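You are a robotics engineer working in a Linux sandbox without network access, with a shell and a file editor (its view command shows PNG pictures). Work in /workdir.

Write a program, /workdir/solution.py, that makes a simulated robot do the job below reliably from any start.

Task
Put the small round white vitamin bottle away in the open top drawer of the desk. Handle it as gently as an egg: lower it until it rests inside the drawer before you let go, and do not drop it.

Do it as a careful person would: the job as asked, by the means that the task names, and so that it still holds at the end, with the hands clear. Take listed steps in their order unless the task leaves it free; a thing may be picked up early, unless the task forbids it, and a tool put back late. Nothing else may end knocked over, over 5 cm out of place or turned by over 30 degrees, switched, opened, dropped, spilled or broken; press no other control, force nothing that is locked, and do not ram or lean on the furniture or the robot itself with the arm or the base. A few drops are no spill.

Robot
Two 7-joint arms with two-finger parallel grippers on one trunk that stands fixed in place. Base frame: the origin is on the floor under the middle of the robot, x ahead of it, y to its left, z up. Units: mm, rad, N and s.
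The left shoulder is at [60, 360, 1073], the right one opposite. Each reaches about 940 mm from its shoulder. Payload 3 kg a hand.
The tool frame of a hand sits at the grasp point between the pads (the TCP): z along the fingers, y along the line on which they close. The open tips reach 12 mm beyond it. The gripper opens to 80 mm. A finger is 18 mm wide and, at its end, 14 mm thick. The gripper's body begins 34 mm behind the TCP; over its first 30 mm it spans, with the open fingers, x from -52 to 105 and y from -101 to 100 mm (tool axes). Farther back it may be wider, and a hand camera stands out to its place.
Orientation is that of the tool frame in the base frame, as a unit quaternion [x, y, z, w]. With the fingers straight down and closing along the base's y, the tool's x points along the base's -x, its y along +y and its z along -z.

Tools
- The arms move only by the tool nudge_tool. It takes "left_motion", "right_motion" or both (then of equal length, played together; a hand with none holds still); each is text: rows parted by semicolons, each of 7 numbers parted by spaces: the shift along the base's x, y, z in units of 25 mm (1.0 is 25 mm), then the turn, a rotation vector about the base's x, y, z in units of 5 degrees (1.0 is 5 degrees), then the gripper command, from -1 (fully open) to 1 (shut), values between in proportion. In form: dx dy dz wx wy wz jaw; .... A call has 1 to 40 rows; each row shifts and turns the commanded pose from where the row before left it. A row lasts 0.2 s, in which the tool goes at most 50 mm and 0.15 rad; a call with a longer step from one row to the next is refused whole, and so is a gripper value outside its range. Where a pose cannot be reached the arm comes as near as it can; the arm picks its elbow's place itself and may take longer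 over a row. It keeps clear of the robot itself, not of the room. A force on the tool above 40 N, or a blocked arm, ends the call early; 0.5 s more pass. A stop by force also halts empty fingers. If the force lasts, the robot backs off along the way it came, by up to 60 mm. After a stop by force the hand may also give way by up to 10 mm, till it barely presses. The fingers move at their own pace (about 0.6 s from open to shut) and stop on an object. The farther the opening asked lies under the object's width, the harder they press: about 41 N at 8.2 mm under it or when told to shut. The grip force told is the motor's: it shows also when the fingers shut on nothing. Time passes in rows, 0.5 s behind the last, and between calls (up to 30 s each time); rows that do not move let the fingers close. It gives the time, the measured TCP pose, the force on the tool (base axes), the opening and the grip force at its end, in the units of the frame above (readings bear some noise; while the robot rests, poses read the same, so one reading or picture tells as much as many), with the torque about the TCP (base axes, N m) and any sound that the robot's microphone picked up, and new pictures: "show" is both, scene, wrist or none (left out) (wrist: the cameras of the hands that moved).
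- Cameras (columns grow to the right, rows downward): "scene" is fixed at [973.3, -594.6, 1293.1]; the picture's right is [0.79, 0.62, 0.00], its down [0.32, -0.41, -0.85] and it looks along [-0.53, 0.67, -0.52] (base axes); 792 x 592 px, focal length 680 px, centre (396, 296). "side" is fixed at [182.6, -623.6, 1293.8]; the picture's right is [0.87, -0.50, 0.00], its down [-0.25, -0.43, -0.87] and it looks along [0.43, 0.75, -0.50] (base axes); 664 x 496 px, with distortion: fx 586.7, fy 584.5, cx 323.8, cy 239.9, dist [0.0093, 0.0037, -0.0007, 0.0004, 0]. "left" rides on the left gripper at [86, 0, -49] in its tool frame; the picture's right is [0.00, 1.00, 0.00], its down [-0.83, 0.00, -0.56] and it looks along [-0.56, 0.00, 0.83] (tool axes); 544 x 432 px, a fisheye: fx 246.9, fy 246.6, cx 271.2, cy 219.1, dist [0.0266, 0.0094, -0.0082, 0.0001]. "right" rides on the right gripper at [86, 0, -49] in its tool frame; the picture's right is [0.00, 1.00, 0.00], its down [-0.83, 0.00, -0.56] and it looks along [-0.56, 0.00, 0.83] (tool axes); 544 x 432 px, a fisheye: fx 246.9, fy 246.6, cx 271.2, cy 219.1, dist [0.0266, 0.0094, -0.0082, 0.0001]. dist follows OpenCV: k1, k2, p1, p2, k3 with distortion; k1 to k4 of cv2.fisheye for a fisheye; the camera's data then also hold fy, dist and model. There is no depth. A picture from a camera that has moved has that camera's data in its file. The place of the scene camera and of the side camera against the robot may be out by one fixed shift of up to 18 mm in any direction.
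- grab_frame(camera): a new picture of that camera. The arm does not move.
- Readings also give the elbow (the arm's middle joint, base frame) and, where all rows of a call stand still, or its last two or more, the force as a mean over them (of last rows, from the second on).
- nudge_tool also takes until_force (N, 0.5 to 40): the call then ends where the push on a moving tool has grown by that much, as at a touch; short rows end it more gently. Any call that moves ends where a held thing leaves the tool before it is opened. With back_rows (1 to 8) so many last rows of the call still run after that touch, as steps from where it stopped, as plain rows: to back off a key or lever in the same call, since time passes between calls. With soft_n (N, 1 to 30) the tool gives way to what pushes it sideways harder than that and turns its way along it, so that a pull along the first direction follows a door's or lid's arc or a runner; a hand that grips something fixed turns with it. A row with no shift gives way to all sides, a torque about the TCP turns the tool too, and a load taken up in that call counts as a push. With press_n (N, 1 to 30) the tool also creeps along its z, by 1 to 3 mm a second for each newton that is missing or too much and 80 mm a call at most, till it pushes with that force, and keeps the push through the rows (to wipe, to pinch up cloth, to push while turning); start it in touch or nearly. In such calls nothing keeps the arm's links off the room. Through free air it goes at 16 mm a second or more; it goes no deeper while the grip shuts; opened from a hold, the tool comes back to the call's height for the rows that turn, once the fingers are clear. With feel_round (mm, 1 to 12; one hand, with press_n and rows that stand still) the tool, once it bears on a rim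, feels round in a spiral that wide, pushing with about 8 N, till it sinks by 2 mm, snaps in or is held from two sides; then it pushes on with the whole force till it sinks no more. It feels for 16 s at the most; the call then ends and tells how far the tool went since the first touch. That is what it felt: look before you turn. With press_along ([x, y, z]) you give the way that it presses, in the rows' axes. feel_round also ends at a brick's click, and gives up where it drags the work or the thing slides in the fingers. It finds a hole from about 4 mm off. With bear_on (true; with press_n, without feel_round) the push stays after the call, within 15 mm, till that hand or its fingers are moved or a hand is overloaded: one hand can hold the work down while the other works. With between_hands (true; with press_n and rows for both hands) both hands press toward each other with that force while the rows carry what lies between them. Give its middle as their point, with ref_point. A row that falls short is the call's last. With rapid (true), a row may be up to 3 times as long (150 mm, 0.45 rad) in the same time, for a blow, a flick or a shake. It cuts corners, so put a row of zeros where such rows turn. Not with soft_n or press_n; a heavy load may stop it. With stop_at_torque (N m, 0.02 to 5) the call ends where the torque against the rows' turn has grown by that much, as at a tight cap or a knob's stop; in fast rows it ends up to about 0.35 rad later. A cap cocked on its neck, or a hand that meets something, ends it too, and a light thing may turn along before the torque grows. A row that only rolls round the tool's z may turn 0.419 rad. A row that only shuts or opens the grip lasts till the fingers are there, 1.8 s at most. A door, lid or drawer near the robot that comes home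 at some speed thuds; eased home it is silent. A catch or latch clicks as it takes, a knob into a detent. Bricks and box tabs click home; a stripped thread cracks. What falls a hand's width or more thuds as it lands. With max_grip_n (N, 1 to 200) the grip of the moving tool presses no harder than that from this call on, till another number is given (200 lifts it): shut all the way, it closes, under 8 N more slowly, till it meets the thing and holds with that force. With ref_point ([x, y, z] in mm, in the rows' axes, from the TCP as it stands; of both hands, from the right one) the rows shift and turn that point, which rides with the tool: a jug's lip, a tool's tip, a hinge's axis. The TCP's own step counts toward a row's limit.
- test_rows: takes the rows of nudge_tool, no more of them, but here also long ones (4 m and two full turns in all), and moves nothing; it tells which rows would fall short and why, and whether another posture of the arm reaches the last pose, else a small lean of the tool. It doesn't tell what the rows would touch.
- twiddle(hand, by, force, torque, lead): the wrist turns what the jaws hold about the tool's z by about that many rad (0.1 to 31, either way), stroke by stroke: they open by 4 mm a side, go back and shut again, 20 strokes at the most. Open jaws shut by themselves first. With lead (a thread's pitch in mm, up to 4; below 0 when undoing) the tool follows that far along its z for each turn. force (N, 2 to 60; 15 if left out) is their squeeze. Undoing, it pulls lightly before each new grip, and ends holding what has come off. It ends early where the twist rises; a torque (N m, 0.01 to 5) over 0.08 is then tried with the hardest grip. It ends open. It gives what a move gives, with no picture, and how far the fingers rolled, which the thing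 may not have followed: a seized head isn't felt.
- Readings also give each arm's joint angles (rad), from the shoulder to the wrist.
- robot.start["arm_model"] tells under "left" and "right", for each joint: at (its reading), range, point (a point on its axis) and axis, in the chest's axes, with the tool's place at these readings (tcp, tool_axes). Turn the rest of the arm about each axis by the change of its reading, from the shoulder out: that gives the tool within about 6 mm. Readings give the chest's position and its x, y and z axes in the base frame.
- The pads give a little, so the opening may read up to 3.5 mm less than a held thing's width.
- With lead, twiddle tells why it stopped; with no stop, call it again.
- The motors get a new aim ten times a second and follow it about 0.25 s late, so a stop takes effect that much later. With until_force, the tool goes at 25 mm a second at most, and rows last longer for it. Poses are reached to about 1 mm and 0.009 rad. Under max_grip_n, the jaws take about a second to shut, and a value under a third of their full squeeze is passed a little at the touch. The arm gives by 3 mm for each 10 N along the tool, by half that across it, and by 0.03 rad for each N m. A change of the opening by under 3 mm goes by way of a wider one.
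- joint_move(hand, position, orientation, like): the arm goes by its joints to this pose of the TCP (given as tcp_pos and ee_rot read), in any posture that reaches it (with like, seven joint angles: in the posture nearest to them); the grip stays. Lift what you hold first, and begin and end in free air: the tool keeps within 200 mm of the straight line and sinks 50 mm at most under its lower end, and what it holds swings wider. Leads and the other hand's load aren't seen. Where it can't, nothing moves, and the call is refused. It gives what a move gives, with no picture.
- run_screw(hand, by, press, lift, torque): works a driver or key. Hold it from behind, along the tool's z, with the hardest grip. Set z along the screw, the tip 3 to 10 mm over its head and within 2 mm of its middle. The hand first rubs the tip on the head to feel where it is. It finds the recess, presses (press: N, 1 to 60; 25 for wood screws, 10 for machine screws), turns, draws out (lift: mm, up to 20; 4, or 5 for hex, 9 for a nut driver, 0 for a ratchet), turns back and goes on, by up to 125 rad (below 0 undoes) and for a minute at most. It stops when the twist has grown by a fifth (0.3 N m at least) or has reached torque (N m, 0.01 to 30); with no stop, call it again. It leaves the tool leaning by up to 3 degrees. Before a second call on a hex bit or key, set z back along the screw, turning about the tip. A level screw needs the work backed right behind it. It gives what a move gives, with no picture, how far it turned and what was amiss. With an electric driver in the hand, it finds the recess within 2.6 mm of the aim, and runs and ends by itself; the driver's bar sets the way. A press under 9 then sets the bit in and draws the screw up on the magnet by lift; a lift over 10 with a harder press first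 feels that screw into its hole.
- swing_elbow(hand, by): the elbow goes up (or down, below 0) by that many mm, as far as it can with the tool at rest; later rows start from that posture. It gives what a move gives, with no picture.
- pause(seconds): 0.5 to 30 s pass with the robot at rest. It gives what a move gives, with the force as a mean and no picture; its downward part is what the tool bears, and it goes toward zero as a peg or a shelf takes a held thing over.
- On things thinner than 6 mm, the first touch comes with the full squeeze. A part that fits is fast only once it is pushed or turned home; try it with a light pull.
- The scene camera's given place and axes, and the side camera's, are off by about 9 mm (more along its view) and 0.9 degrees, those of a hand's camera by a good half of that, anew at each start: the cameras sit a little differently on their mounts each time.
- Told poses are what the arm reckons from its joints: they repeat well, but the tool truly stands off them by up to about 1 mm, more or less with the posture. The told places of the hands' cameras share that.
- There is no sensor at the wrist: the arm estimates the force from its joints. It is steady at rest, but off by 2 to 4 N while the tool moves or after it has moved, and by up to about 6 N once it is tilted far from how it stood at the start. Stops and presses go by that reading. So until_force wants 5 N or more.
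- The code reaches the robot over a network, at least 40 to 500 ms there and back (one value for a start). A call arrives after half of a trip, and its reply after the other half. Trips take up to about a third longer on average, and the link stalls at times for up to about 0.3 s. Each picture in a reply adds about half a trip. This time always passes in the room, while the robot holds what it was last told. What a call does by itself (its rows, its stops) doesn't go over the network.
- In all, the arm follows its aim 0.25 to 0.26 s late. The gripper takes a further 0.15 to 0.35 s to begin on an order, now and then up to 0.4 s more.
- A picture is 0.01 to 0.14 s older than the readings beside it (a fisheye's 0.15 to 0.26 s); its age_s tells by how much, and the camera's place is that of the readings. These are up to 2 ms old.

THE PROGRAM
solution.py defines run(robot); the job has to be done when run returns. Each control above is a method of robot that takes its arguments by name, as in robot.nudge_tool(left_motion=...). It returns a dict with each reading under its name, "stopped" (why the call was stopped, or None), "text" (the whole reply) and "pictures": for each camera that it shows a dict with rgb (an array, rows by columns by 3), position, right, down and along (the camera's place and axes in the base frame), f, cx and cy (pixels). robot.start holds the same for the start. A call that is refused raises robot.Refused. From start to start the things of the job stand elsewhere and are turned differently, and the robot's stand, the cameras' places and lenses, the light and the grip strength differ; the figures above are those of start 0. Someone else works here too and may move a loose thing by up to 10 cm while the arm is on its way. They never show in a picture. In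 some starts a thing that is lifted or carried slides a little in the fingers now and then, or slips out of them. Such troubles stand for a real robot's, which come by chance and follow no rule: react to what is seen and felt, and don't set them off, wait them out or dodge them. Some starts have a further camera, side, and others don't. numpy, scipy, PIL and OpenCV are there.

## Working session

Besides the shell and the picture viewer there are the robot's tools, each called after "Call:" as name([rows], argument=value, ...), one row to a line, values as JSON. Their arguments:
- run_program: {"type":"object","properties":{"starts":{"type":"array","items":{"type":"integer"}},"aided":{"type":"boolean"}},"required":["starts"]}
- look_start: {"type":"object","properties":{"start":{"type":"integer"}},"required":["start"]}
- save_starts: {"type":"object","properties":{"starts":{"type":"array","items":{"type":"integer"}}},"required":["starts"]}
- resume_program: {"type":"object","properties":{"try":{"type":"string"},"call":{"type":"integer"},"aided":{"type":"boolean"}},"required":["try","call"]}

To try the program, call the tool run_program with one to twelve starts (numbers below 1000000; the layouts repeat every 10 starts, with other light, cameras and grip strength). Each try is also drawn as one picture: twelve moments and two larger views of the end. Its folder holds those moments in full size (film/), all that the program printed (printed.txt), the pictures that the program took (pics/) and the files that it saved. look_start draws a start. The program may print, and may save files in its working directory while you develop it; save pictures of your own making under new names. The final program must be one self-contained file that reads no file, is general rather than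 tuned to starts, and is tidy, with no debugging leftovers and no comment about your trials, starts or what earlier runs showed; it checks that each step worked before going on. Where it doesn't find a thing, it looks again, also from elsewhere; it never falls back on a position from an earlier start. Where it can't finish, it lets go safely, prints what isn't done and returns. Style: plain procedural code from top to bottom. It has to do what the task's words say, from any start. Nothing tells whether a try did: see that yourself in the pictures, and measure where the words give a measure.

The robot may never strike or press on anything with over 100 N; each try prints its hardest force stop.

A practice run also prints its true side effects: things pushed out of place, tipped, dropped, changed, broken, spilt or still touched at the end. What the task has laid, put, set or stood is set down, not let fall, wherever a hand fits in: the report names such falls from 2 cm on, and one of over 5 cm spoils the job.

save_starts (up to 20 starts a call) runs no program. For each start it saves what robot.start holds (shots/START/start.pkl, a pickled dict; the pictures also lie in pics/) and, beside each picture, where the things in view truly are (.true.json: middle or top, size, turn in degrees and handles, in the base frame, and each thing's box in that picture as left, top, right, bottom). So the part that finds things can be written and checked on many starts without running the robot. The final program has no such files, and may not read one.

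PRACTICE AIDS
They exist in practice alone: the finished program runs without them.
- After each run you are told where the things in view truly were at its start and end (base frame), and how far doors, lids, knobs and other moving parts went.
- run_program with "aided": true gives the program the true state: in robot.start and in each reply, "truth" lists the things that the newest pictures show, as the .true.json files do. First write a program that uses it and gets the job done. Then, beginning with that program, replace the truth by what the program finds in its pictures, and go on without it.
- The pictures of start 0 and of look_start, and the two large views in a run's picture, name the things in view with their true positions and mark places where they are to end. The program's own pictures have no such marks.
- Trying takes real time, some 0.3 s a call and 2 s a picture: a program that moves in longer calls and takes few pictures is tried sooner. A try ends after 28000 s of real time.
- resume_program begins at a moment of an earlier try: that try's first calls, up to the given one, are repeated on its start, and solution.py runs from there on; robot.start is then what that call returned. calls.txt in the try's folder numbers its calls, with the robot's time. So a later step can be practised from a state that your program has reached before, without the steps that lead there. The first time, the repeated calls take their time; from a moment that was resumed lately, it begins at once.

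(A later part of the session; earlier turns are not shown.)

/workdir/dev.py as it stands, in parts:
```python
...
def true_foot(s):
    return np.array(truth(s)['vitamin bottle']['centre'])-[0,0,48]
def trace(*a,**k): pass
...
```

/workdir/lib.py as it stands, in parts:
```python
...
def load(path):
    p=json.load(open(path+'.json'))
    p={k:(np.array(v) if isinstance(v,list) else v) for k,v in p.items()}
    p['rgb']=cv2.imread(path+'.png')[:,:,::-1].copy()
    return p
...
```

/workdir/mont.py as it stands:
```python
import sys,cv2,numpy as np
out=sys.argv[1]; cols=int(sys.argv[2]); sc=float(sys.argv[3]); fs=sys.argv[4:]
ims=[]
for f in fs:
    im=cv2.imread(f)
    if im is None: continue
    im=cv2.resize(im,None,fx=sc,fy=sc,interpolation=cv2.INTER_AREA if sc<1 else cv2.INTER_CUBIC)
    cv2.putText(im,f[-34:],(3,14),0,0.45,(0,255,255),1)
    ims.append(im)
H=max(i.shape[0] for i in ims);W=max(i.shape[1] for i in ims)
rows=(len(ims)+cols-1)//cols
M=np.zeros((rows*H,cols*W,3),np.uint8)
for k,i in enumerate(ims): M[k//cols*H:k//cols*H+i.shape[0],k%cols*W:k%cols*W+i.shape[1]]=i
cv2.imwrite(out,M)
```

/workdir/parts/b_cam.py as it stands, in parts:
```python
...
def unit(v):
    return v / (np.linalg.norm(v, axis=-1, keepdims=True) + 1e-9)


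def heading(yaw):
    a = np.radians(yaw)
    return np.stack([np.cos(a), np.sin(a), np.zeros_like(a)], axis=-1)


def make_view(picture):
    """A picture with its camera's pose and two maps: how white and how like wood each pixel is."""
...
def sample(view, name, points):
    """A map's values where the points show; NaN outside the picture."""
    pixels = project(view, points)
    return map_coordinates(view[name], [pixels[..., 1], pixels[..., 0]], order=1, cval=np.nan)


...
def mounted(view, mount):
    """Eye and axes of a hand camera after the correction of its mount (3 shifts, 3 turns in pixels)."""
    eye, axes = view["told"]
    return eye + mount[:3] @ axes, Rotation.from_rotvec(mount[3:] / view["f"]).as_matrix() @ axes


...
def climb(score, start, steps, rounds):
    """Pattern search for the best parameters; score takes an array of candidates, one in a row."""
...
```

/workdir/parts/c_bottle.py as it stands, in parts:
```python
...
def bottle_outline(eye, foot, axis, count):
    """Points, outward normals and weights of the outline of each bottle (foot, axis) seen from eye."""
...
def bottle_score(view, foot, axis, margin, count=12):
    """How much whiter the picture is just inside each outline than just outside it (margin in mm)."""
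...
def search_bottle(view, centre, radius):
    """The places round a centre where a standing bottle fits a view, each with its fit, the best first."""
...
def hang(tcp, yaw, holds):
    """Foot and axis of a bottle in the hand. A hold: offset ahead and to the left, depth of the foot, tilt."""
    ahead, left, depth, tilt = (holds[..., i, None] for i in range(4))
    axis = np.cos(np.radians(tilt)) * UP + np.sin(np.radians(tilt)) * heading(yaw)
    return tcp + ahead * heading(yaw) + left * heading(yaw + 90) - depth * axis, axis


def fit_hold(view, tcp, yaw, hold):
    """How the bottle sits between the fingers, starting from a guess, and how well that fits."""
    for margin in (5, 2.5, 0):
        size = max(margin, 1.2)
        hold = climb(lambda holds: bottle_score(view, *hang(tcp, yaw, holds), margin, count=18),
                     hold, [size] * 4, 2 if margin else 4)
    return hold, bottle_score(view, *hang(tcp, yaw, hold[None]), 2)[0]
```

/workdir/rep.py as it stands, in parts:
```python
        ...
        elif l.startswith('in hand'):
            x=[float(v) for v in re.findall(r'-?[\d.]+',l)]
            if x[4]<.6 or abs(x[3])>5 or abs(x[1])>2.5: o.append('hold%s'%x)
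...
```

```bash
cd /workdir && for s in 103 109; do sed -n 8,32p runs/011_start$s/trace.txt | cut -c1-200; echo; done; sed -n 14,40p runs/011_start106/trace.txt | cut -c1-200
```

```text
  off [ 0.25  0.05 -1.  ] 0.16
    l 15.5 [767.8, 59.4, 960.4] F [-1.28, 1.16, 0.68] w 79.9 0.1  
  off [-0.17 -1.06  0.4 ] 0.2
seen [828.62  50.12 740.  ] 0.97
located 3 [827.12  50.31 740.  ] 0.91 free [824.31  51.44 745.44]
level [824.31  51.44 745.44] 0.96
mount left [ 4.05 -1.49 -3.67  1.14 -0.54 -0.66] drawer [ 355.25 -239.    567.      0.17  235.25] 0.23519035
seen [826.94  50.5  740.  ] 0.98
located 3 [825.25  50.88 740.  ] 0.95 free [824.88  51.06 740.38]
plan [825.25  50.88 740.  ] ('left', -201.99639099603962, -15, True)
    l 23.1 [823.7, 51.6, 961.0] F [-0.79, 0.62, 0.78] w 79.9 0.0  
  off [-1.55  0.73  1.  ] 0.26
    l 27.8 [826.5, 51.8, 872.4] F [-0.49, 0.74, 0.72] w 79.9 0.1  
  off [ 1.25  0.92 -0.1 ] 0.37
seen [826.75  52.38 740.  ] 0.8
located 4 [825.62  51.62 740.  ] 0.73 free [825.81  51.62 739.44]
    l 31.2 [825.7, 51.8, 826.9] F [-0.16, 0.16, 0.93] w 79.9 0.1  
  off [ 0.08  0.17 -0.6 ] 0.16
seen [821.88  75.81 740.  ] 0.21
    l 34.1 [825.4, 51.4, 960.3] F [0.36, 1.14, -0.38] w 79.9 0.1  
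  off [-0.3 -0.4  0.3] 0.16
    l 41.0 [398.7, 431.5, 1097.0] F [-0.39, 0.73, 0.79] w 79.9 0.0  
  off [-1.3 -0.5 -1. ] 0.41
    r 43.7 [450.5, -159.5, 1090.3] F [0.72, 1.52, -0.3] w 79.9 0.0  
  off [0.5 0.5 0.3] 0.36

  off [ 0.08  0.51 -0.2 ] 0.35
    l 15.6 [799.7, 328.9, 960.5] F [-0.85, 2.27, 1.11] w 80.0 0.1  
  off [-0.4  -0.03  0.5 ] 0.29
seen [846.81 334.56 740.  ] 0.96
located 3 [848.12 334.38 740.  ] 0.91 free [848.69 334.38 738.5 ]
level [848.69 334.38 738.5 ] 0.92
mount left [ 4.42 -1.87  1.28  2.08 -0.46  3.33] drawer [ 631.5  -132.25  567.     45.17  220.75] 0.6979989
seen [847.19 334.56 740.  ] 0.96
located 3 [848.5  334.38 740.  ] 0.92 free [848.5  334.38 740.  ]
plan [848.5  334.38 740.  ] ('left', -131.86136689595872, -15, True)
    l 22.3 [847.8, 334.4, 960.1] F [-0.27, 0.55, 0.76] w 80.0 0.1  
  off [-0.7   0.02  0.1 ] 0.04
    l 27.1 [847.7, 334.9, 871.8] F [-0.61, 1.03, 1.44] w 80.0 0.1  
  off [-0.8   0.52 -0.7 ] 0.09
seen [849.06 333.06 740.  ] 0.8
located 4 [848.88 334.38 740.  ] 0.88 free [848.88 334.38 741.12]
    l 30.9 [848.5, 334.0, 828.0] F [-1.49, 0.61, 0.75] w 80.0 0.1  
  off [-0.38 -0.38  0.5 ] 0.09
seen [848.5  331.19 740.  ] 0.48
    l 34.1 [848.3, 333.8, 960.3] F [-0.87, 1.45, 1.21] w 80.0 0.1  
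  off [-0.2 -0.2  0.3] 0.09
    l 39.2 [400.0, 432.5, 1097.4] F [-0.88, 0.33, 0.39] w 80.0 0.1  
  off [ 0.   0.5 -0.6] 0.2
    r 42.1 [449.5, -159.2, 1089.2] F [0.26, 1.19, 0.92] w 80.0 0.0  
  off [-0.5  0.8 -0.8] 0.29

mount right [ 0.32 -0.36  0.6   1.49  1.37 -0.46] drawer [ 629.25 -201.    567.     45.08  219.  ] 0.8301255
seen [706.75 154.19 740.  ] 0.98
located 3 [706.75 153.62 740.  ] 0.97 free [706.56 153.62 740.38]
plan [706.75 153.62 740.  ] ('right', 208.45530709662603, -15, True)
    r 19.1 [687.2, 140.2, 959.4] F [1.4, -2.8, 0.7] w 80.0 0.0  
  off [-19.55 -13.43  -0.6 ] 83.13
    r 20.8 [687.6, 139.3, 952.5] F [2.0, -0.8, 1.9] w 80.0 0.1  
    r 24.0 [691.5, 143.5, 933.9] F [1.74, -1.78, 1.39] w 80.0 0.0  
  off [-15.25 -10.12  61.4 ] 58.93
seen [706.94 154.75 740.  ] 0.95
located 4 [706.94 154.   740.  ] 0.94 free [706.94 154.   740.19]
plan [706.94 154.   740.  ] ('right', 208.46758441348328, -15, True)
    r 27.3 [691.4, 143.0, 959.5] F [1.83, -1.08, 0.59] w 80.0 0.1  
  off [-0.1 -0.5 -0.5] 0.21
    r 33.3 [659.2, 115.9, 979.3] F [2.02, -0.14, 0.58] w 80.0 0.0  
  off [-0.76 -0.78 -0.7 ] 0.22
seen [706.38 153.62 740.  ] 0.97
located 1 [706.38 153.62 740.  ] 0.97 free [705.62 153.06 741.5 ]
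plan [706.38 153.62 740.  ] ('right', 208.47149195335382, -15, True)
    r 39.8 [706.6, 153.1, 959.8] F [1.33, 0.34, 0.96] w 80.0 0.1  
  off [ 0.23 -0.53 -0.2 ] 0.48
    r 44.4 [706.5, 153.0, 871.8] F [1.69, -0.52, 1.22] w 80.0 0.0  
  off [ 0.12 -0.62 -0.7 ] 0.45
seen [706.94 155.31 740.  ] 0.84
located 2 [706.94 154.75 740.  ] 0.85 free [706.94 154.75 739.44]
    r 47.6 [706.3, 155.0, 827.6] F [2.27, -1.16, 0.92] w 80.0 0.0  
  off [-0.64  0.25  0.1 ] 0.42
```

```bash
cd /workdir && ls runs/011_start103/pics | head -30 | tr '\n' ' '; sed -n 1,16p runs/011_start103/calls.txt | cut -c1-120; cat > pics.py <<'EOF'
import sys,glob,subprocess
run=sys.argv[1]; idx=[int(x) for x in sys.argv[2].split(',')]; cols=sys.argv[3] if len(sys.argv)>3 else '3'; sc=sys.argv[4] if len(sys.argv)>4 else '1'
fs=sorted(f for f in glob.glob(f'/workdir/runs/{run}/pics/*.png') if '/000_' not in f)
subprocess.run(['python','/workdir/mont.py','/workdir/v/a.png',cols,sc,*[fs[i] for i in idx]])
EOF
python mont.py v/a.png 3 1 $(ls runs/011_start103/pics/*_left.png | sed -n 5,6p) $(ls runs/011_start109/pics/*_left.png | sed -n 5,6p) $(ls runs/011_start108/pics/*_right.png | sed -n 7,8p)
```

```text
000_left.json 000_left.png 000_right.json 000_right.png 000_scene.json 000_scene.png 000_side.json 000_side.png 004_left.json 004_left.png 006_left.json 006_left.png 009_left.json 009_left.png 013_left.json 013_left.png 016_left.json 016_left.png 021_right.json 021_right.png 025_left.json 025_left.png 029_left.json 029_left.png 032_left.json 032_left.png 037_right.json 037_right.png 041_left.json 041_left.png 1 3.9 s nudge_tool
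2 8.4 s nudge_tool
3 8.6 s grab_frame
4 12.4 s nudge_tool
5 12.6 s grab_frame
6 15.5 s nudge_tool
7 15.7 s grab_frame
8 23.1 s nudge_tool
9 27.8 s nudge_tool
10 28.1 s grab_frame
11 31.2 s nudge_tool
12 31.4 s grab_frame
13 34.1 s nudge_tool
14 41.0 s nudge_tool
15 43.7 s nudge_tool
16 43.9 s grab_frame
```

View /workdir/v/a.png

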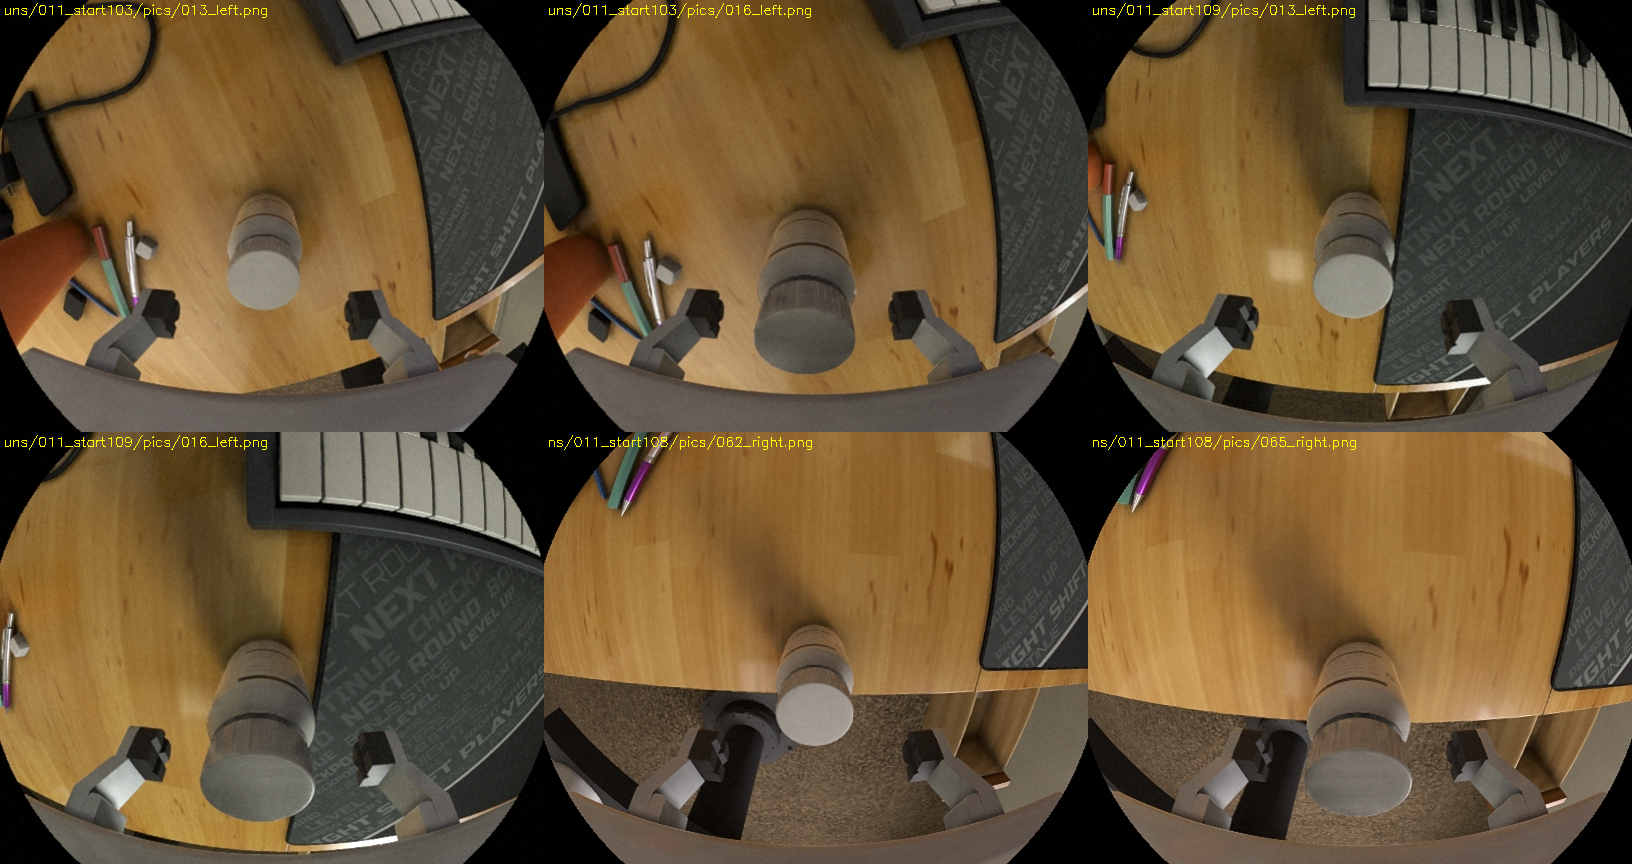

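```bash
cd /workdir && grep -v '  off' runs/011_start107/trace.txt | sed -n 20,52p | cut -c1-170; ls runs/011_start107/pics/*_left.png | tr '\n' ' ' | sed 's/runs.011_start107.pics.//g'; python mont.py v/a.png 3 1 $(ls runs/011_start107/pics/*_left.png | sed -n '7p;9p;11,14p')
```

```text
located 5 [540.44 276.62 740.  ] 0.93 free [539.88 276.81 740.56]
    l 25.5 [539.9, 276.6, 826.7] F [-1.18, 2.16, 3.28] w 80.0 0.0  
    l 28.7 [539.9, 276.6, 826.8] F [-1.67, 2.07, 3.16] w 49.9 0.1  
    l 31.2 [539.9, 276.5, 826.7] F [-1.2, 1.32, 3.07] w 38.6 9.9  
hold [ 0.51  0.   86.7   0.  ] [-0.24  1.4  85.85  0.  ] 0.94
    l 33.6 [539.4, 276.7, 855.4] F [0.21, -0.15, 0.28] w 38.6 10.1  
in hand [ 0.46 -0.15 86.95  0.25] 0.96
    l 40.5 [715.5, 7.0, 855.4] F [0.91, 0.13, 1.41] w 38.6 9.8  
in hand [-0.04 -1.75 79.05  3.6 ] 0.57
    l 44.8 [592.5, -157.0, 846.5] F [0.18, 1.66, 1.49] w 38.6 9.9  
in hand [-0.49 -1.75 86.95  1.3 ] 0.8
    l 48.3 [593.8, -154.3, 793.4] F [0.71, -0.2, -0.61] w 38.6 9.9  
in hand [-0.44 -1.4  87.05  0.5 ] 0.77
drawer [ 560.5  -196.75  567.     44.83  219.75] 0.4895141
spot [ 627.83 -142.5   567.  ] 25.075575 (85.99999999999993, -8.999999999999893, array(0.))
    l 50.6 [626.9, -143.6, 794.2] F [-1.37, -0.35, -0.55] w 38.6 10.0  
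    l 56.6 [626.8, -143.3, 674.1] F [-1.6, -0.21, -0.02] w 38.6 9.7  
in hand [-0.69 -1.9  87.05  0.15] 0.81
    l 58.5 [626.8, -143.5, 667.8] F [-0.55, 0.66, 0.27] w 38.6 10.2  
    l 63.7 [626.8, -143.6, 654.2] F [-1.9, 2.2, 2.2] w 38.6 9.9 stopped in row 23 (left hand): the force on the tool changed by as much as was asked; the commanded pose n
in hand [11.11 -4.1  89.95  6.8 ] 0.59
touch True -2.12
    l 65.6 [626.8, -143.6, 654.1] F [-1.62, 1.81, 2.44] w 53.4 0.0  
in hand [-1.94 -2.05 87.3  -0.15] 0.69
    l 67.9 [626.5, -143.2, 659.4] F [-0.6, -0.8, 1.82] w 53.4 0.1  
in hand [-2.19 -1.7  92.   -0.3 ] 0.71
    l 70.6 [627.1, -143.1, 653.7] F [-1.98, 0.5, 2.11] w 53.4 0.0  
SNAG
    l 72.6 [627.0, -142.7, 650.5] F [-1.43, 1.17, 0.31] w 53.4 0.1  
    l 75.3 [627.6, -143.8, 651.8] F [-1.59, 0.97, 2.66] w 38.6 10.8  
in hand [-0.94 -1.25 84.8  -0.05] 0.64
    l 77.2 [627.3, -143.3, 650.1] F [-1.84, -0.21, 2.3] w 53.8 0.1  
in hand [ 9.01 -3.65 85.45  3.45] 0.59
000_left.png 004_left.png 006_left.png 009_left.png 013_left.png 015_left.png 020_left.png 022_left.png 026_left.png 028_left.png 031_left.png 035_left.png 039_left.png 041_left.png 043_left.png 048_left.png 051_left.png 054_left.png 057_left.png 060_left.png 063_left.png 065_left.png 073_left.png 
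```

View /workdir/v/a.png

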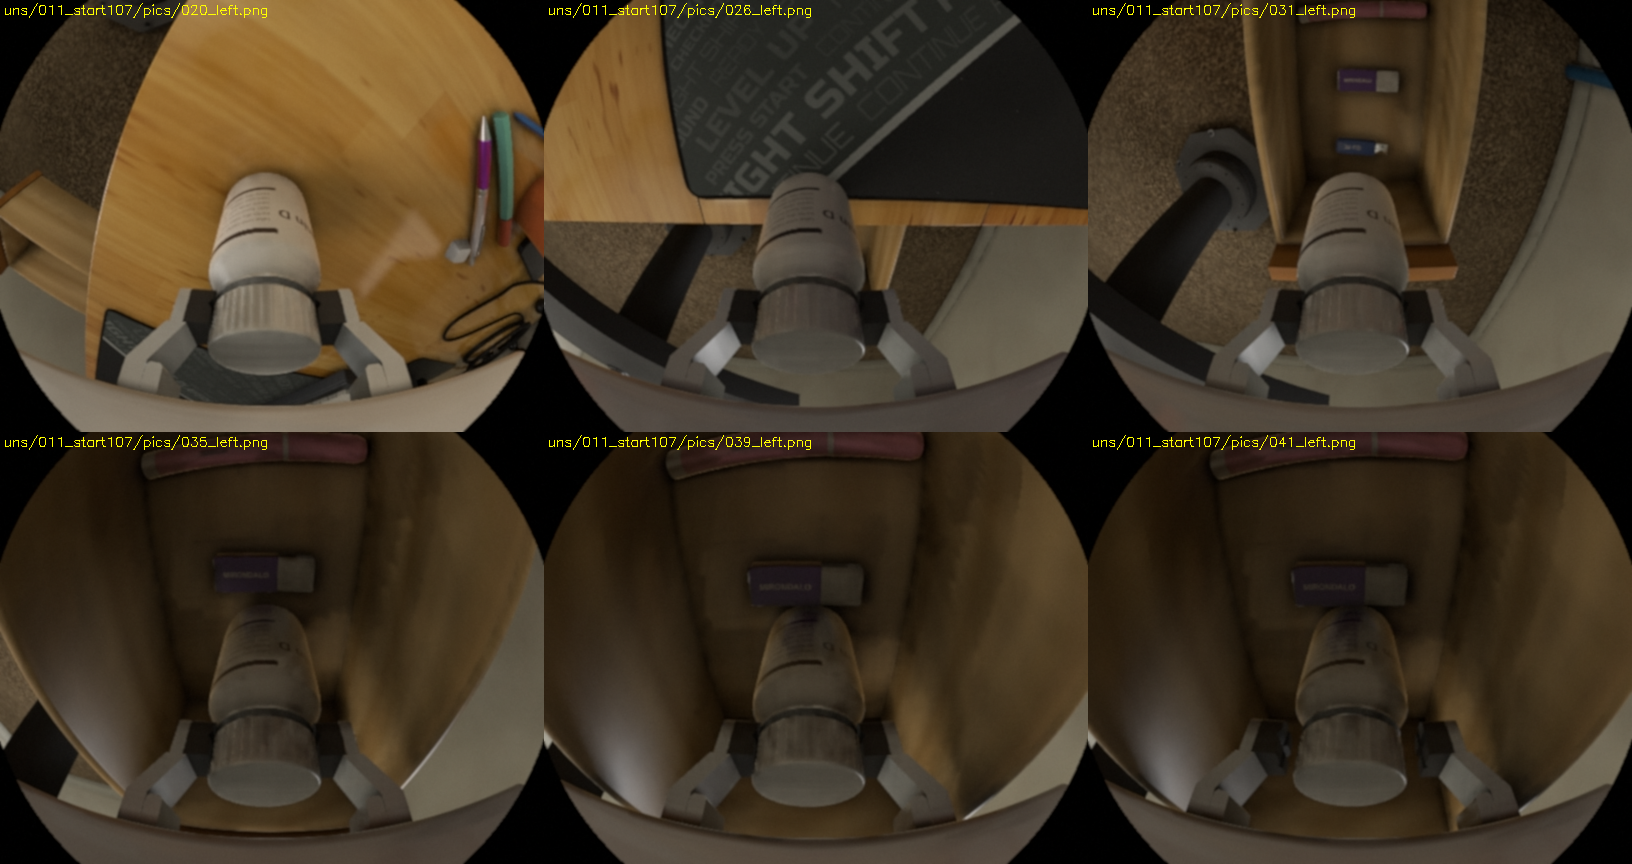

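```bash
cd /workdir && cat > ds.py <<'EOF'
from dev import *
import re
def looks(run):
    d='/workdir/runs/'+run; s=int(run.split('start')[1])
    L=open(d+'/trace.txt').read().splitlines()
    mounts={}
    for l in L:
        if l.startswith('mount'): mounts[l.split()[1]]=np.array([float(x) for x in re.findall(r'-?[\d.]+',l[:l.index(']')])])
    N=[l for l in L if l.startswith('    ')]
    calls=[l.split()[3] for l in open(d+'/calls.txt') if len(l.split())>3]
    pics=sorted(f[:-4] for f in glob.glob(d+'/pics/*.png') if '/000_' not in f)
    out=[];n=0;k=0;gripped=False
    for c in calls:
        if c=='nudge_tool': n+=1
        elif c=='grab_frame' and k<len(pics):
            l=N[n-1]; p=load(pics[k]); h=pics[k].split('_')[-1]; k+=1
            if h not in mounts: continue
            x=[float(v) for v in re.findall(r'-?[\d.]+',l.split('stopped')[0])]
            v=make_view(p); v['eye'],v['axes']=mounted(v,mounts[h])
            r=v['told'][1][0]
            gripped|=x[7]<45
            out.append(dict(run=run,s=s,name=pics[k-1][-9:],view=v,hand=h,tcp=np.array(x[1:4]),w=x[7],yaw=np.degrees(np.arctan2(-r[0],r[1])),fresh=not gripped))
    return out
EOF
cat > t10.py <<'EOF'
import dev
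from ds import *
D=[l for r in sorted(glob.glob('runs/01[01]_*')) for l in looks(r.split('/')[-1])[:26]]
stand=[l for l in D if l['fresh'] and np.linalg.norm((l['tcp']-true_foot(l['s']))[:2])<20 and l['tcp'][2]<880]
held=[]
for l in D:
    if 35<l['w']<42:
        l['ref']=held[-1]['ref'] if held and held[-1]['run']==l['run'] and held[-1] is prev else l
        held.append(l)
    prev=l
print(len(stand),len(held))
pickle.dump((stand,held),open('ds.pkl','wb'))
EOF
python t10.py; cat > t11.py <<'EOF'
import dev
from ds import *
stand,held=pickle.load(open('ds.pkl','rb'))
def setmap(v,c,al):
    rgb=cv2.GaussianBlur(v['rgb'].astype(np.float32),(0,0),0.7)
    v['white']=np.log(rgb.min(2)+c)-al*np.log(rgb.max(2)+c)
for c,al,sc in ((25,0,1),(10,0,1),(10,.5,1.5),(10,.7,2),(5,.7,2),(10,.85,2)):
    for l in stand+held: setmap(l['view'],c,al); l['view']['white']*=sc
    S=[];E=[]
    for l in stand:
        f=true_foot(l['s']); g,q=search_bottle(l['view'],f+[4,-3,0],144)[0]; S.append(q);E.append(np.linalg.norm(g-f))
    print(c,al,'stand score',np.percentile(S,[0,10,50]),'err',np.percentile(E,[50,90,100]),end=' ')
    S=[];E=[]
    for l in held:
        if l['ref'] is l: l['hold'],_=fit_hold(l['view'],l['tcp'],l['yaw'],np.array([0,0,87.5,0]))
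        h0=l['ref']['hold']; h,q=fit_hold(l['view'],l['tcp'],l['yaw'],h0)
        S.append(q);E.append(abs(hang(0,0,h)[0]-hang(0,0,h0)[0]).max())
    print('held',np.percentile(S,[0,10,50]),'err',np.percentile(E,[50,90,97,100]))
EOF
python t11.py
```

```text
54 92
25 0 stand score [0.16 0.21 0.78] err [  1.95  25.73 143.06] held [0.51 0.66 0.86] err [0.93 2.77 4.32 7.61]
10 0 stand score [0.2  0.24 0.81] err [  1.95  32.02 142.88] held [0.6  0.7  0.89] err [0.92 2.62 3.62 7.84]
10 0.5 stand score [0.57 0.68 0.91] err [1.79 2.48 3.62] held [0.56 0.71 0.88] err [1.22 3.63 5.16 7.78]
10 0.7 stand score [0.64 0.74 0.93] err [1.77 2.44 3.62] held [0.55 0.7  0.87] err [ 1.14  3.58  8.21 17.46]
5 0.7 stand score [0.65 0.75 0.94] err [1.79 2.44 3.8 ] held [0.42 0.72 0.89] err [ 1.3   3.69  8.95 18.4 ]
10 0.85 stand score [0.62 0.72 0.92] err [1.63 2.39 3.58] held [0.52 0.61 0.8 ] err [ 1.11  4.22  7.32 15.31]
```

```bash
cd /workdir && cat > t12.py <<'EOF'
import dev
from ds import *
stand,held=pickle.load(open('ds.pkl','rb'))
def setmap(v,c=10,al=.6,sc=1.7):
    rgb=cv2.GaussianBlur(v['rgb'].astype(np.float32),(0,0),0.7)
    v['white']=sc*(np.log(rgb.min(2)+c)-al*np.log(rgb.max(2)+c))
    g=np.log(rgb.mean(2)+10)
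    for nm,a,b in(('fine',0.5,3),('coarse',2.5,7)):
        d=cv2.GaussianBlur(g,(0,0),a)-cv2.GaussianBlur(g,(0,0),b)
        v[nm]=np.tanh(d/0.12)
for l in held: setmap(l['view'])
H,A=np.meshgrid(np.arange(6,92,1.5),np.radians(np.arange(-48,49,4)))
H=H.ravel();A=A.ravel();R=np.interp(H,[68,76,80.5,81],[25,18,18,20])
def skin(view,tcp,yaw,holds,name):
    foot,axis=hang(tcp,yaw,holds); left=heading(yaw+90); back=np.cross(axis,left)
    P=foot[:,None]+H[:,None]*axis[:,None]+(R*np.cos(A))[:,None]*back[:,None]+(R*np.sin(A))[:,None]*left
    s=np.nan_to_num(sample(view,name,P)); return unit(s-s.mean(1,keepdims=True))
def track(l,h0,free):
    r=l['ref']; h=h0
    for name,size,rounds in(('coarse',3,2),('fine',1,3)):
        t=skin(r['view'],r['tcp'],r['yaw'],r['hold'][None],name)[0]
        f=lambda hs: skin(l['view'],l['tcp'],l['yaw'],hs,name)@t
        if name=='coarse':
            c=h+np.array([[0,0,d,a] for d in range(-12,13,2) for a in range(-9,10,3)]); h=c[np.argmax(f(c))]
        h=climb(f,h,np.array(free)*size,rounds)
    return h,f(h[None])[0]
for free in([1,0,1,1],[0,0,1,1]):
    S=[];E=[];t=time.time()
    for l in held:
        if l['ref'] is l: l['hold'],_=fit_hold(l['view'],l['tcp'],l['yaw'],np.array([0,0,87.5,0])); continue
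        h0=l['ref']['hold']; h,q=track(l,h0+[0,0,5,2],free)
        S.append(q);E.append(abs(hang(0,0,h)[0]-hang(0,0,h0)[0]).max())
        if E[-1]>1.5: print(l['run'],l['name'],l['tcp'][2],h-h0,round(q,2))
    print('held',np.percentile(S,[0,10,50]),'err',np.percentile(E,[50,90,97,100]),(time.time()-t)/len(S))
EOF
python t12.py
```

```text
010_start100 024_right 855.8 [2.5  0.   2.75 1.25] 0.86
010_start101 /027_left 848.4 [-1.5  0.  -0.5  0. ] 0.37
010_start101 /058_left 856.0 [-7.75  0.   -6.75 -3.75] 0.53
010_start101 /060_left 853.9 [3.   0.   4.25 2.25] 0.55
010_start101 /067_left 674.5 [-7.25  0.   -6.25 -3.5 ] 0.51
010_start101 /071_left 660.8 [1.5  0.   2.5  1.25] 0.42
010_start101 /075_left 794.2 [4.75 0.   5.75 3.25] 0.53
010_start101 /079_left 673.0 [-4.25  0.   -3.25 -1.75] 0.61
010_start101 /082_left 663.1 [-4.5   0.   -3.75 -2.  ] 0.48
010_start101 /086_left 794.3 [4. 0. 5. 2.] 0.55
010_start101 /090_left 673.4 [-10.     0.    -9.75  -6.25] 0.48
011_start102 036_right 855.3 [2.5 0.  3.  1. ] 0.86
011_start102 048_right 674.4 [2.   0.   2.25 0.5 ] 0.83
011_start104 /026_left 855.7 [0.  0.  2.  0.5] 0.78
011_start104 /028_left 855.7 [0.5 0.  2.5 0.5] 0.81
011_start104 /036_left 675.5 [-1.5   0.   -0.25  0.25] 0.76
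011_start105 023_right 856.2 [-1.5  0.  -2.  -1. ] 0.95
011_start105 041_right 654.9 [-1.75  0.   -2.75 -1.75] 0.7
011_start106 033_right 855.5 [1.5  0.   2.25 0.75] 0.81
011_start106 038_right 855.3 [-1.    0.   -2.25 -0.25] 0.81
011_start106 045_right 675.0 [2.25 0.   3.5  1.  ] 0.76
011_start106 049_right 654.3 [3.5 0.  4.5 1.5] 0.68
011_start107 /026_left 855.4 [-5.5   0.   -4.   -1.75] 0.55
011_start107 /028_left 846.5 [-2.25  0.    0.    0.25] 0.51
011_start107 /031_left 793.4 [-5.25  0.   -4.25 -2.  ] 0.62
011_start107 /035_left 674.1 [-6.25  0.   -5.25 -2.5 ] 0.45
011_start107 /039_left 654.2 [-5.5   0.   -3.5  -1.75] 0.48
011_start108 /023_left 855.2 [2.5 0.  2.5 0.5] 0.9
011_start108 /027_left 847.3 [2.25 0.   2.25 0.5 ] 0.9
011_start108 /031_left 827.3 [1.75 0.   2.   1.  ] 0.94
011_start110 041_right 654.9 [3.25 0.   2.75 1.25] 0.51
011_start111 /058_left 855.3 [-2.25  0.    0.25  0.75] 0.82
011_start111 /060_left 854.8 [-3.25  0.   -1.5  -0.75] 0.78
011_start111 /063_left 796.3 [-2.25  0.   -0.25  0.25] 0.88
011_start111 /067_left 674.2 [-3.    0.   -1.5  -0.25] 0.73
011_start111 /071_left 654.2 [-3.5  0.  -1.5 -0.5] 0.68
held [0.37 0.51 0.76] err [ 1.47  4.22  6.16 10.18] 0.06626483991548612
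010_start101 /027_left 848.4 [0.   0.   0.25 1.  ] 0.35
010_start101 /058_left 856.0 [0.  0.  1.5 1. ] 0.5
010_start101 /067_left 674.5 [0.  0.  1.5 1. ] 0.48
011_start104 /026_left 855.7 [0.  0.  2.  0.5] 0.78
011_start104 /028_left 855.7 [0.   0.   1.75 0.25] 0.81
011_start104 /036_left 675.5 [0.  0.  1.5 1. ] 0.77
011_start104 /040_left 654.5 [0.   0.   2.   0.25] 0.69
011_start107 /026_left 855.4 [0.   0.   2.25 1.  ] 0.48
011_start107 /028_left 846.5 [0.   0.   2.5  1.25] 0.49
011_start107 /031_left 793.4 [0.   0.   1.75 0.75] 0.58
011_start107 /035_left 674.1 [0.  0.  2.  0.5] 0.39
011_start107 /039_left 654.2 [0.   0.   2.75 1.  ] 0.41
011_start111 /058_left 855.3 [0.  0.  2.5 2. ] 0.79
011_start111 /060_left 854.8 [0.   0.   1.75 1.25] 0.74
011_start111 /063_left 796.3 [0.  0.  2.  1.5] 0.85
011_start111 /067_left 674.2 [0.  0.  1.5 1.5] 0.69
011_start111 /071_left 654.2 [0.   0.   1.75 1.5 ] 0.62
held [0.35 0.49 0.77] err [0.76 1.99 2.41 3.05] 0.03790641759897207
```

```bash
cd /workdir && cat > t13.py <<'EOF'
import dev
from ds import *
stand,held=pickle.load(open('ds.pkl','rb'))
def setmap(v,c=10,al=.6,sc=1.7):
    rgb=cv2.GaussianBlur(v['rgb'].astype(np.float32),(0,0),0.7)
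    v['white']=sc*(np.log(rgb.min(2)+c)-al*np.log(rgb.max(2)+c))
    v['log']=np.log(rgb+c)
    for i in range(3): v['c%d'%i]=np.ascontiguousarray(v['log'][...,i])
for l in held: setmap(l['view'])
def sc_signed(view,foot,axis,margin): return bottle_score(view,foot,axis,margin,18)
def sc_edge(view,foot,axis,margin,soft=.3):
    points,normals,weights=bottle_outline(view['eye'],foot,axis,18)
    margin=np.maximum(margin,1.2*np.linalg.norm(points-view['eye'],axis=-1,keepdims=True)/view['f'])
    d=np.stack([sample(view,'c%d'%i,points-margin*normals)-sample(view,'c%d'%i,points+margin*normals) for i in range(3)],-1)
    m=np.sqrt(d.mean(-1)**2+4*(d[...,0]-d[...,2])**2)
    return (np.tanh(np.nan_to_num(m)/soft)*weights).sum(1)/weights.sum(1)
grid=np.array([[0,0,d,a] for d in np.arange(-6,15,1.) for a in np.arange(-10,10.1,1)])
for nm,F in(('signed',sc_signed),('edge',sc_edge)):
    S=[];E=[];G=[];t=time.time()
    for l in held:
        f=lambda hs,m=0: F(l['view'],*hang(l['tcp'],l['yaw'],hs),m)
        if l['ref'] is l:
            h,_=fit_hold(l['view'],l['tcp'],l['yaw'],np.array([0,0,87.5,0])); l['hold']=climb(f,h,[.5,.5,.5,.5],2); continue
        h0=l['ref']['hold']; c=h0+grid; h=c[np.argmax(f(c,0.8))]; h=climb(f,h,[0,0,.5,.5],3)
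        q=f(np.array([h,h0,h0+[0,0,3,0],h0+[0,0,6,0],h0+[0,0,0,3]]),.8)
        S.append(q[0]-q[1]);G.append(q[0]-q[2:]);E.append(abs(hang(0,0,h)[0]-hang(0,0,h0)[0]))
        if E[-1].max()>1.5: print(l['run'],l['name'],l['tcp'][2],h-h0,q)
    print(nm,'gain',np.percentile(S,[50,90,100]),'true gain min',np.percentile(G,[0,10,50],axis=0).T.tolist().__len__(),np.percentile(G,[0,10,50],axis=0).T.ravel(),'err',np.percentile(E,[50,90,100],axis=0)[:,[0,2]].T.ravel(),(time.time()-t)/len(S))
EOF
python t13.py
```

```text
010_start100 024_right 855.8 [ 0.    0.    3.62 -0.88] [0.83 0.58 0.77 0.42 0.35]
010_start100 028_right 855.5 [ 0.    0.    3.12 -1.5 ] [0.62 0.54 0.53 0.32 0.37]
010_start100 031_right 852.1 [ 0.    0.    3.25 -1.38] [0.85 0.58 0.73 0.47 0.37]
010_start100 033_right 793.4 [ 0.    0.    3.38 -1.12] [0.84 0.63 0.73 0.45 0.39]
010_start100 038_right 674.1 [ 0.    0.    3.12 -1.5 ] [0.83 0.51 0.69 0.35 0.25]
010_start100 042_right 663.7 [ 0.    0.    3.75 -1.62] [0.77 0.41 0.58 0.32 0.08]
010_start100 046_right 793.5 [ 0.    0.    3.38 -1.12] [0.81 0.62 0.68 0.45 0.38]
010_start100 050_right 673.7 [ 0.    0.    3.25 -1.12] [0.85 0.54 0.7  0.35 0.23]
010_start100 054_right 662.1 [ 0.    0.    3.38 -1.88] [0.8  0.34 0.59 0.31 0.1 ]
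010_start100 058_right 794.0 [ 0.    0.    3.75 -1.12] [0.84 0.63 0.72 0.46 0.39]
010_start100 062_right 674.4 [ 0.    0.    3.12 -1.75] [0.83 0.42 0.64 0.32 0.21]
010_start100 066_right 660.9 [ 0.    0.    3.62 -1.62] [0.75 0.42 0.58 0.32 0.08]
010_start100 070_right 795.0 [ 0.    0.    3.75 -1.12] [0.8  0.61 0.66 0.46 0.32]
010_start100 074_right 674.6 [ 0.    0.    3.25 -1.25] [0.84 0.53 0.68 0.35 0.26]
010_start100 078_right 655.0 [ 0.    0.    2.88 -1.62] [0.76 0.34 0.61 0.31 0.16]
010_start101 /063_left 794.0 [ 0.    0.   -0.88  1.38] [0.82 0.71 0.5  0.36 0.51]
011_start104 /036_left 675.5 [0.   0.   0.12 1.5 ] [0.77 0.67 0.46 0.44 0.67]
011_start105 041_right 654.9 [ 0.    0.   -0.12 -1.  ] [0.63 0.56 0.26 0.26 0.43]
011_start107 /026_left 855.4 [ 0.    0.    2.   -2.25] [0.32 0.26 0.27 0.18 0.15]
011_start107 /028_left 846.5 [ 0.    0.   15.12 -3.12] [0.41 0.35 0.36 0.32 0.29]
011_start107 /035_left 674.1 [ 0.    0.    1.75 -4.62] [0.44 0.36 0.18 0.08 0.27]
011_start107 /039_left 654.2 [ 0.   0.   1.5 -1.5] [0.52 0.36 0.25 0.07 0.19]
011_start110 037_right 676.7 [ 0.    0.   -0.12 -1.  ] [0.69 0.64 0.22 0.18 0.36]
011_start110 041_right 654.9 [ 0.    0.    0.25 -2.12] [ 0.59  0.26 -0.   -0.07  0.27]
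011_start111 /058_left 855.3 [0.   0.   0.25 2.12] [0.85 0.62 0.3  0.39 0.77]
011_start111 /060_left 854.8 [0.   0.   0.12 1.5 ] [0.69 0.59 0.4  0.43 0.62]
011_start111 /063_left 796.3 [0.   0.   0.   2.12] [0.95 0.71 0.5  0.52 0.84]
011_start111 /067_left 674.2 [ 0.    0.   -0.12  1.38] [0.72 0.61 0.37 0.33 0.58]
011_start111 /071_left 654.2 [0.   0.   0.12 1.62] [0.71 0.52 0.27 0.23 0.55]
signed gain [0.04 0.31 0.46] true gain min 3 [0.05 0.13 0.3  0.09 0.3  0.39 0.07 0.13 0.25] err [ 0.94  2.47  7.05  0.37  3.43 15.  ] 0.03811970624056729
010_start100 024_right 855.8 [ 0.    0.    3.88 -0.88] [0.91 0.76 0.86 0.65 0.56]
010_start100 028_right 855.5 [ 0.    0.    3.38 -1.62] [0.79 0.72 0.68 0.52 0.54]
010_start100 031_right 852.1 [ 0.    0.    3.5  -1.25] [0.9  0.67 0.79 0.58 0.5 ]
010_start100 033_right 793.4 [ 0.    0.    3.62 -1.  ] [0.87 0.67 0.79 0.59 0.49]
010_start100 038_right 674.1 [ 0.    0.    3.5  -1.38] [0.9  0.66 0.84 0.6  0.54]
010_start100 042_right 663.7 [ 0.   0.   4.  -1.5] [0.86 0.64 0.84 0.63 0.54]
010_start100 046_right 793.5 [ 0.   0.   3.5 -1. ] [0.86 0.67 0.75 0.58 0.47]
010_start100 050_right 673.7 [ 0.    0.    3.62 -1.  ] [0.9  0.67 0.84 0.62 0.57]
010_start100 054_right 662.1 [ 0.    0.    3.62 -1.62] [0.91 0.65 0.87 0.62 0.51]
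010_start100 058_right 794.0 [ 0.    0.    4.   -1.12] [0.88 0.68 0.76 0.59 0.48]
010_start100 062_right 674.4 [ 0.    0.    3.25 -1.5 ] [0.89 0.62 0.84 0.59 0.51]
010_start100 066_right 660.9 [ 0.    0.    3.62 -1.25] [0.85 0.64 0.83 0.63 0.55]
010_start100 070_right 795.0 [ 0.  0.  4. -1.] [0.85 0.67 0.71 0.59 0.44]
010_start100 074_right 674.6 [ 0.    0.    3.5  -1.12] [0.9  0.66 0.83 0.61 0.54]
010_start100 078_right 655.0 [ 0.    0.    3.25 -1.62] [0.9  0.65 0.87 0.62 0.54]
010_start101 /063_left 794.0 [ 0.    0.   -0.75  1.12] [0.87 0.8  0.61 0.55 0.67]
011_start104 /028_left 855.7 [0.   0.   0.12 1.  ] [0.86 0.82 0.67 0.6  0.75]
011_start104 /036_left 675.5 [ 0.    0.   -0.5   1.38] [0.84 0.8  0.62 0.58 0.73]
011_start104 /040_left 654.5 [ 0.    0.   -0.12  1.12] [0.83 0.8  0.61 0.57 0.78]
011_start107 /026_left 855.4 [0.   0.   1.88 0.  ] [0.5  0.48 0.47 0.4  0.45]
011_start107 /028_left 846.5 [ 0.    0.   13.38 -2.88] [0.55 0.48 0.51 0.47 0.41]
011_start110 041_right 654.9 [ 0.    0.    0.25 -1.62] [0.75 0.66 0.45 0.47 0.57]
011_start111 /058_left 855.3 [0.   0.   0.25 2.38] [0.94 0.71 0.59 0.63 0.91]
011_start111 /060_left 854.8 [ 0.    0.   -0.12  1.62] [0.82 0.75 0.6  0.6  0.75]
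011_start111 /063_left 796.3 [0.   0.   0.12 2.25] [0.98 0.73 0.62 0.64 0.9 ]
011_start111 /067_left 674.2 [0.   0.   0.12 1.62] [0.82 0.73 0.59 0.58 0.76]
011_start111 /071_left 654.2 [0.   0.   0.25 2.12] [0.9  0.69 0.55 0.56 0.88]
edge gain [0.02 0.23 0.26] true gain min 3 [0.02 0.05 0.22 0.08 0.24 0.29 0.02 0.07 0.17] err [ 0.78  2.4   4.9   0.25  3.66 13.28] 0.06108859916786095
```

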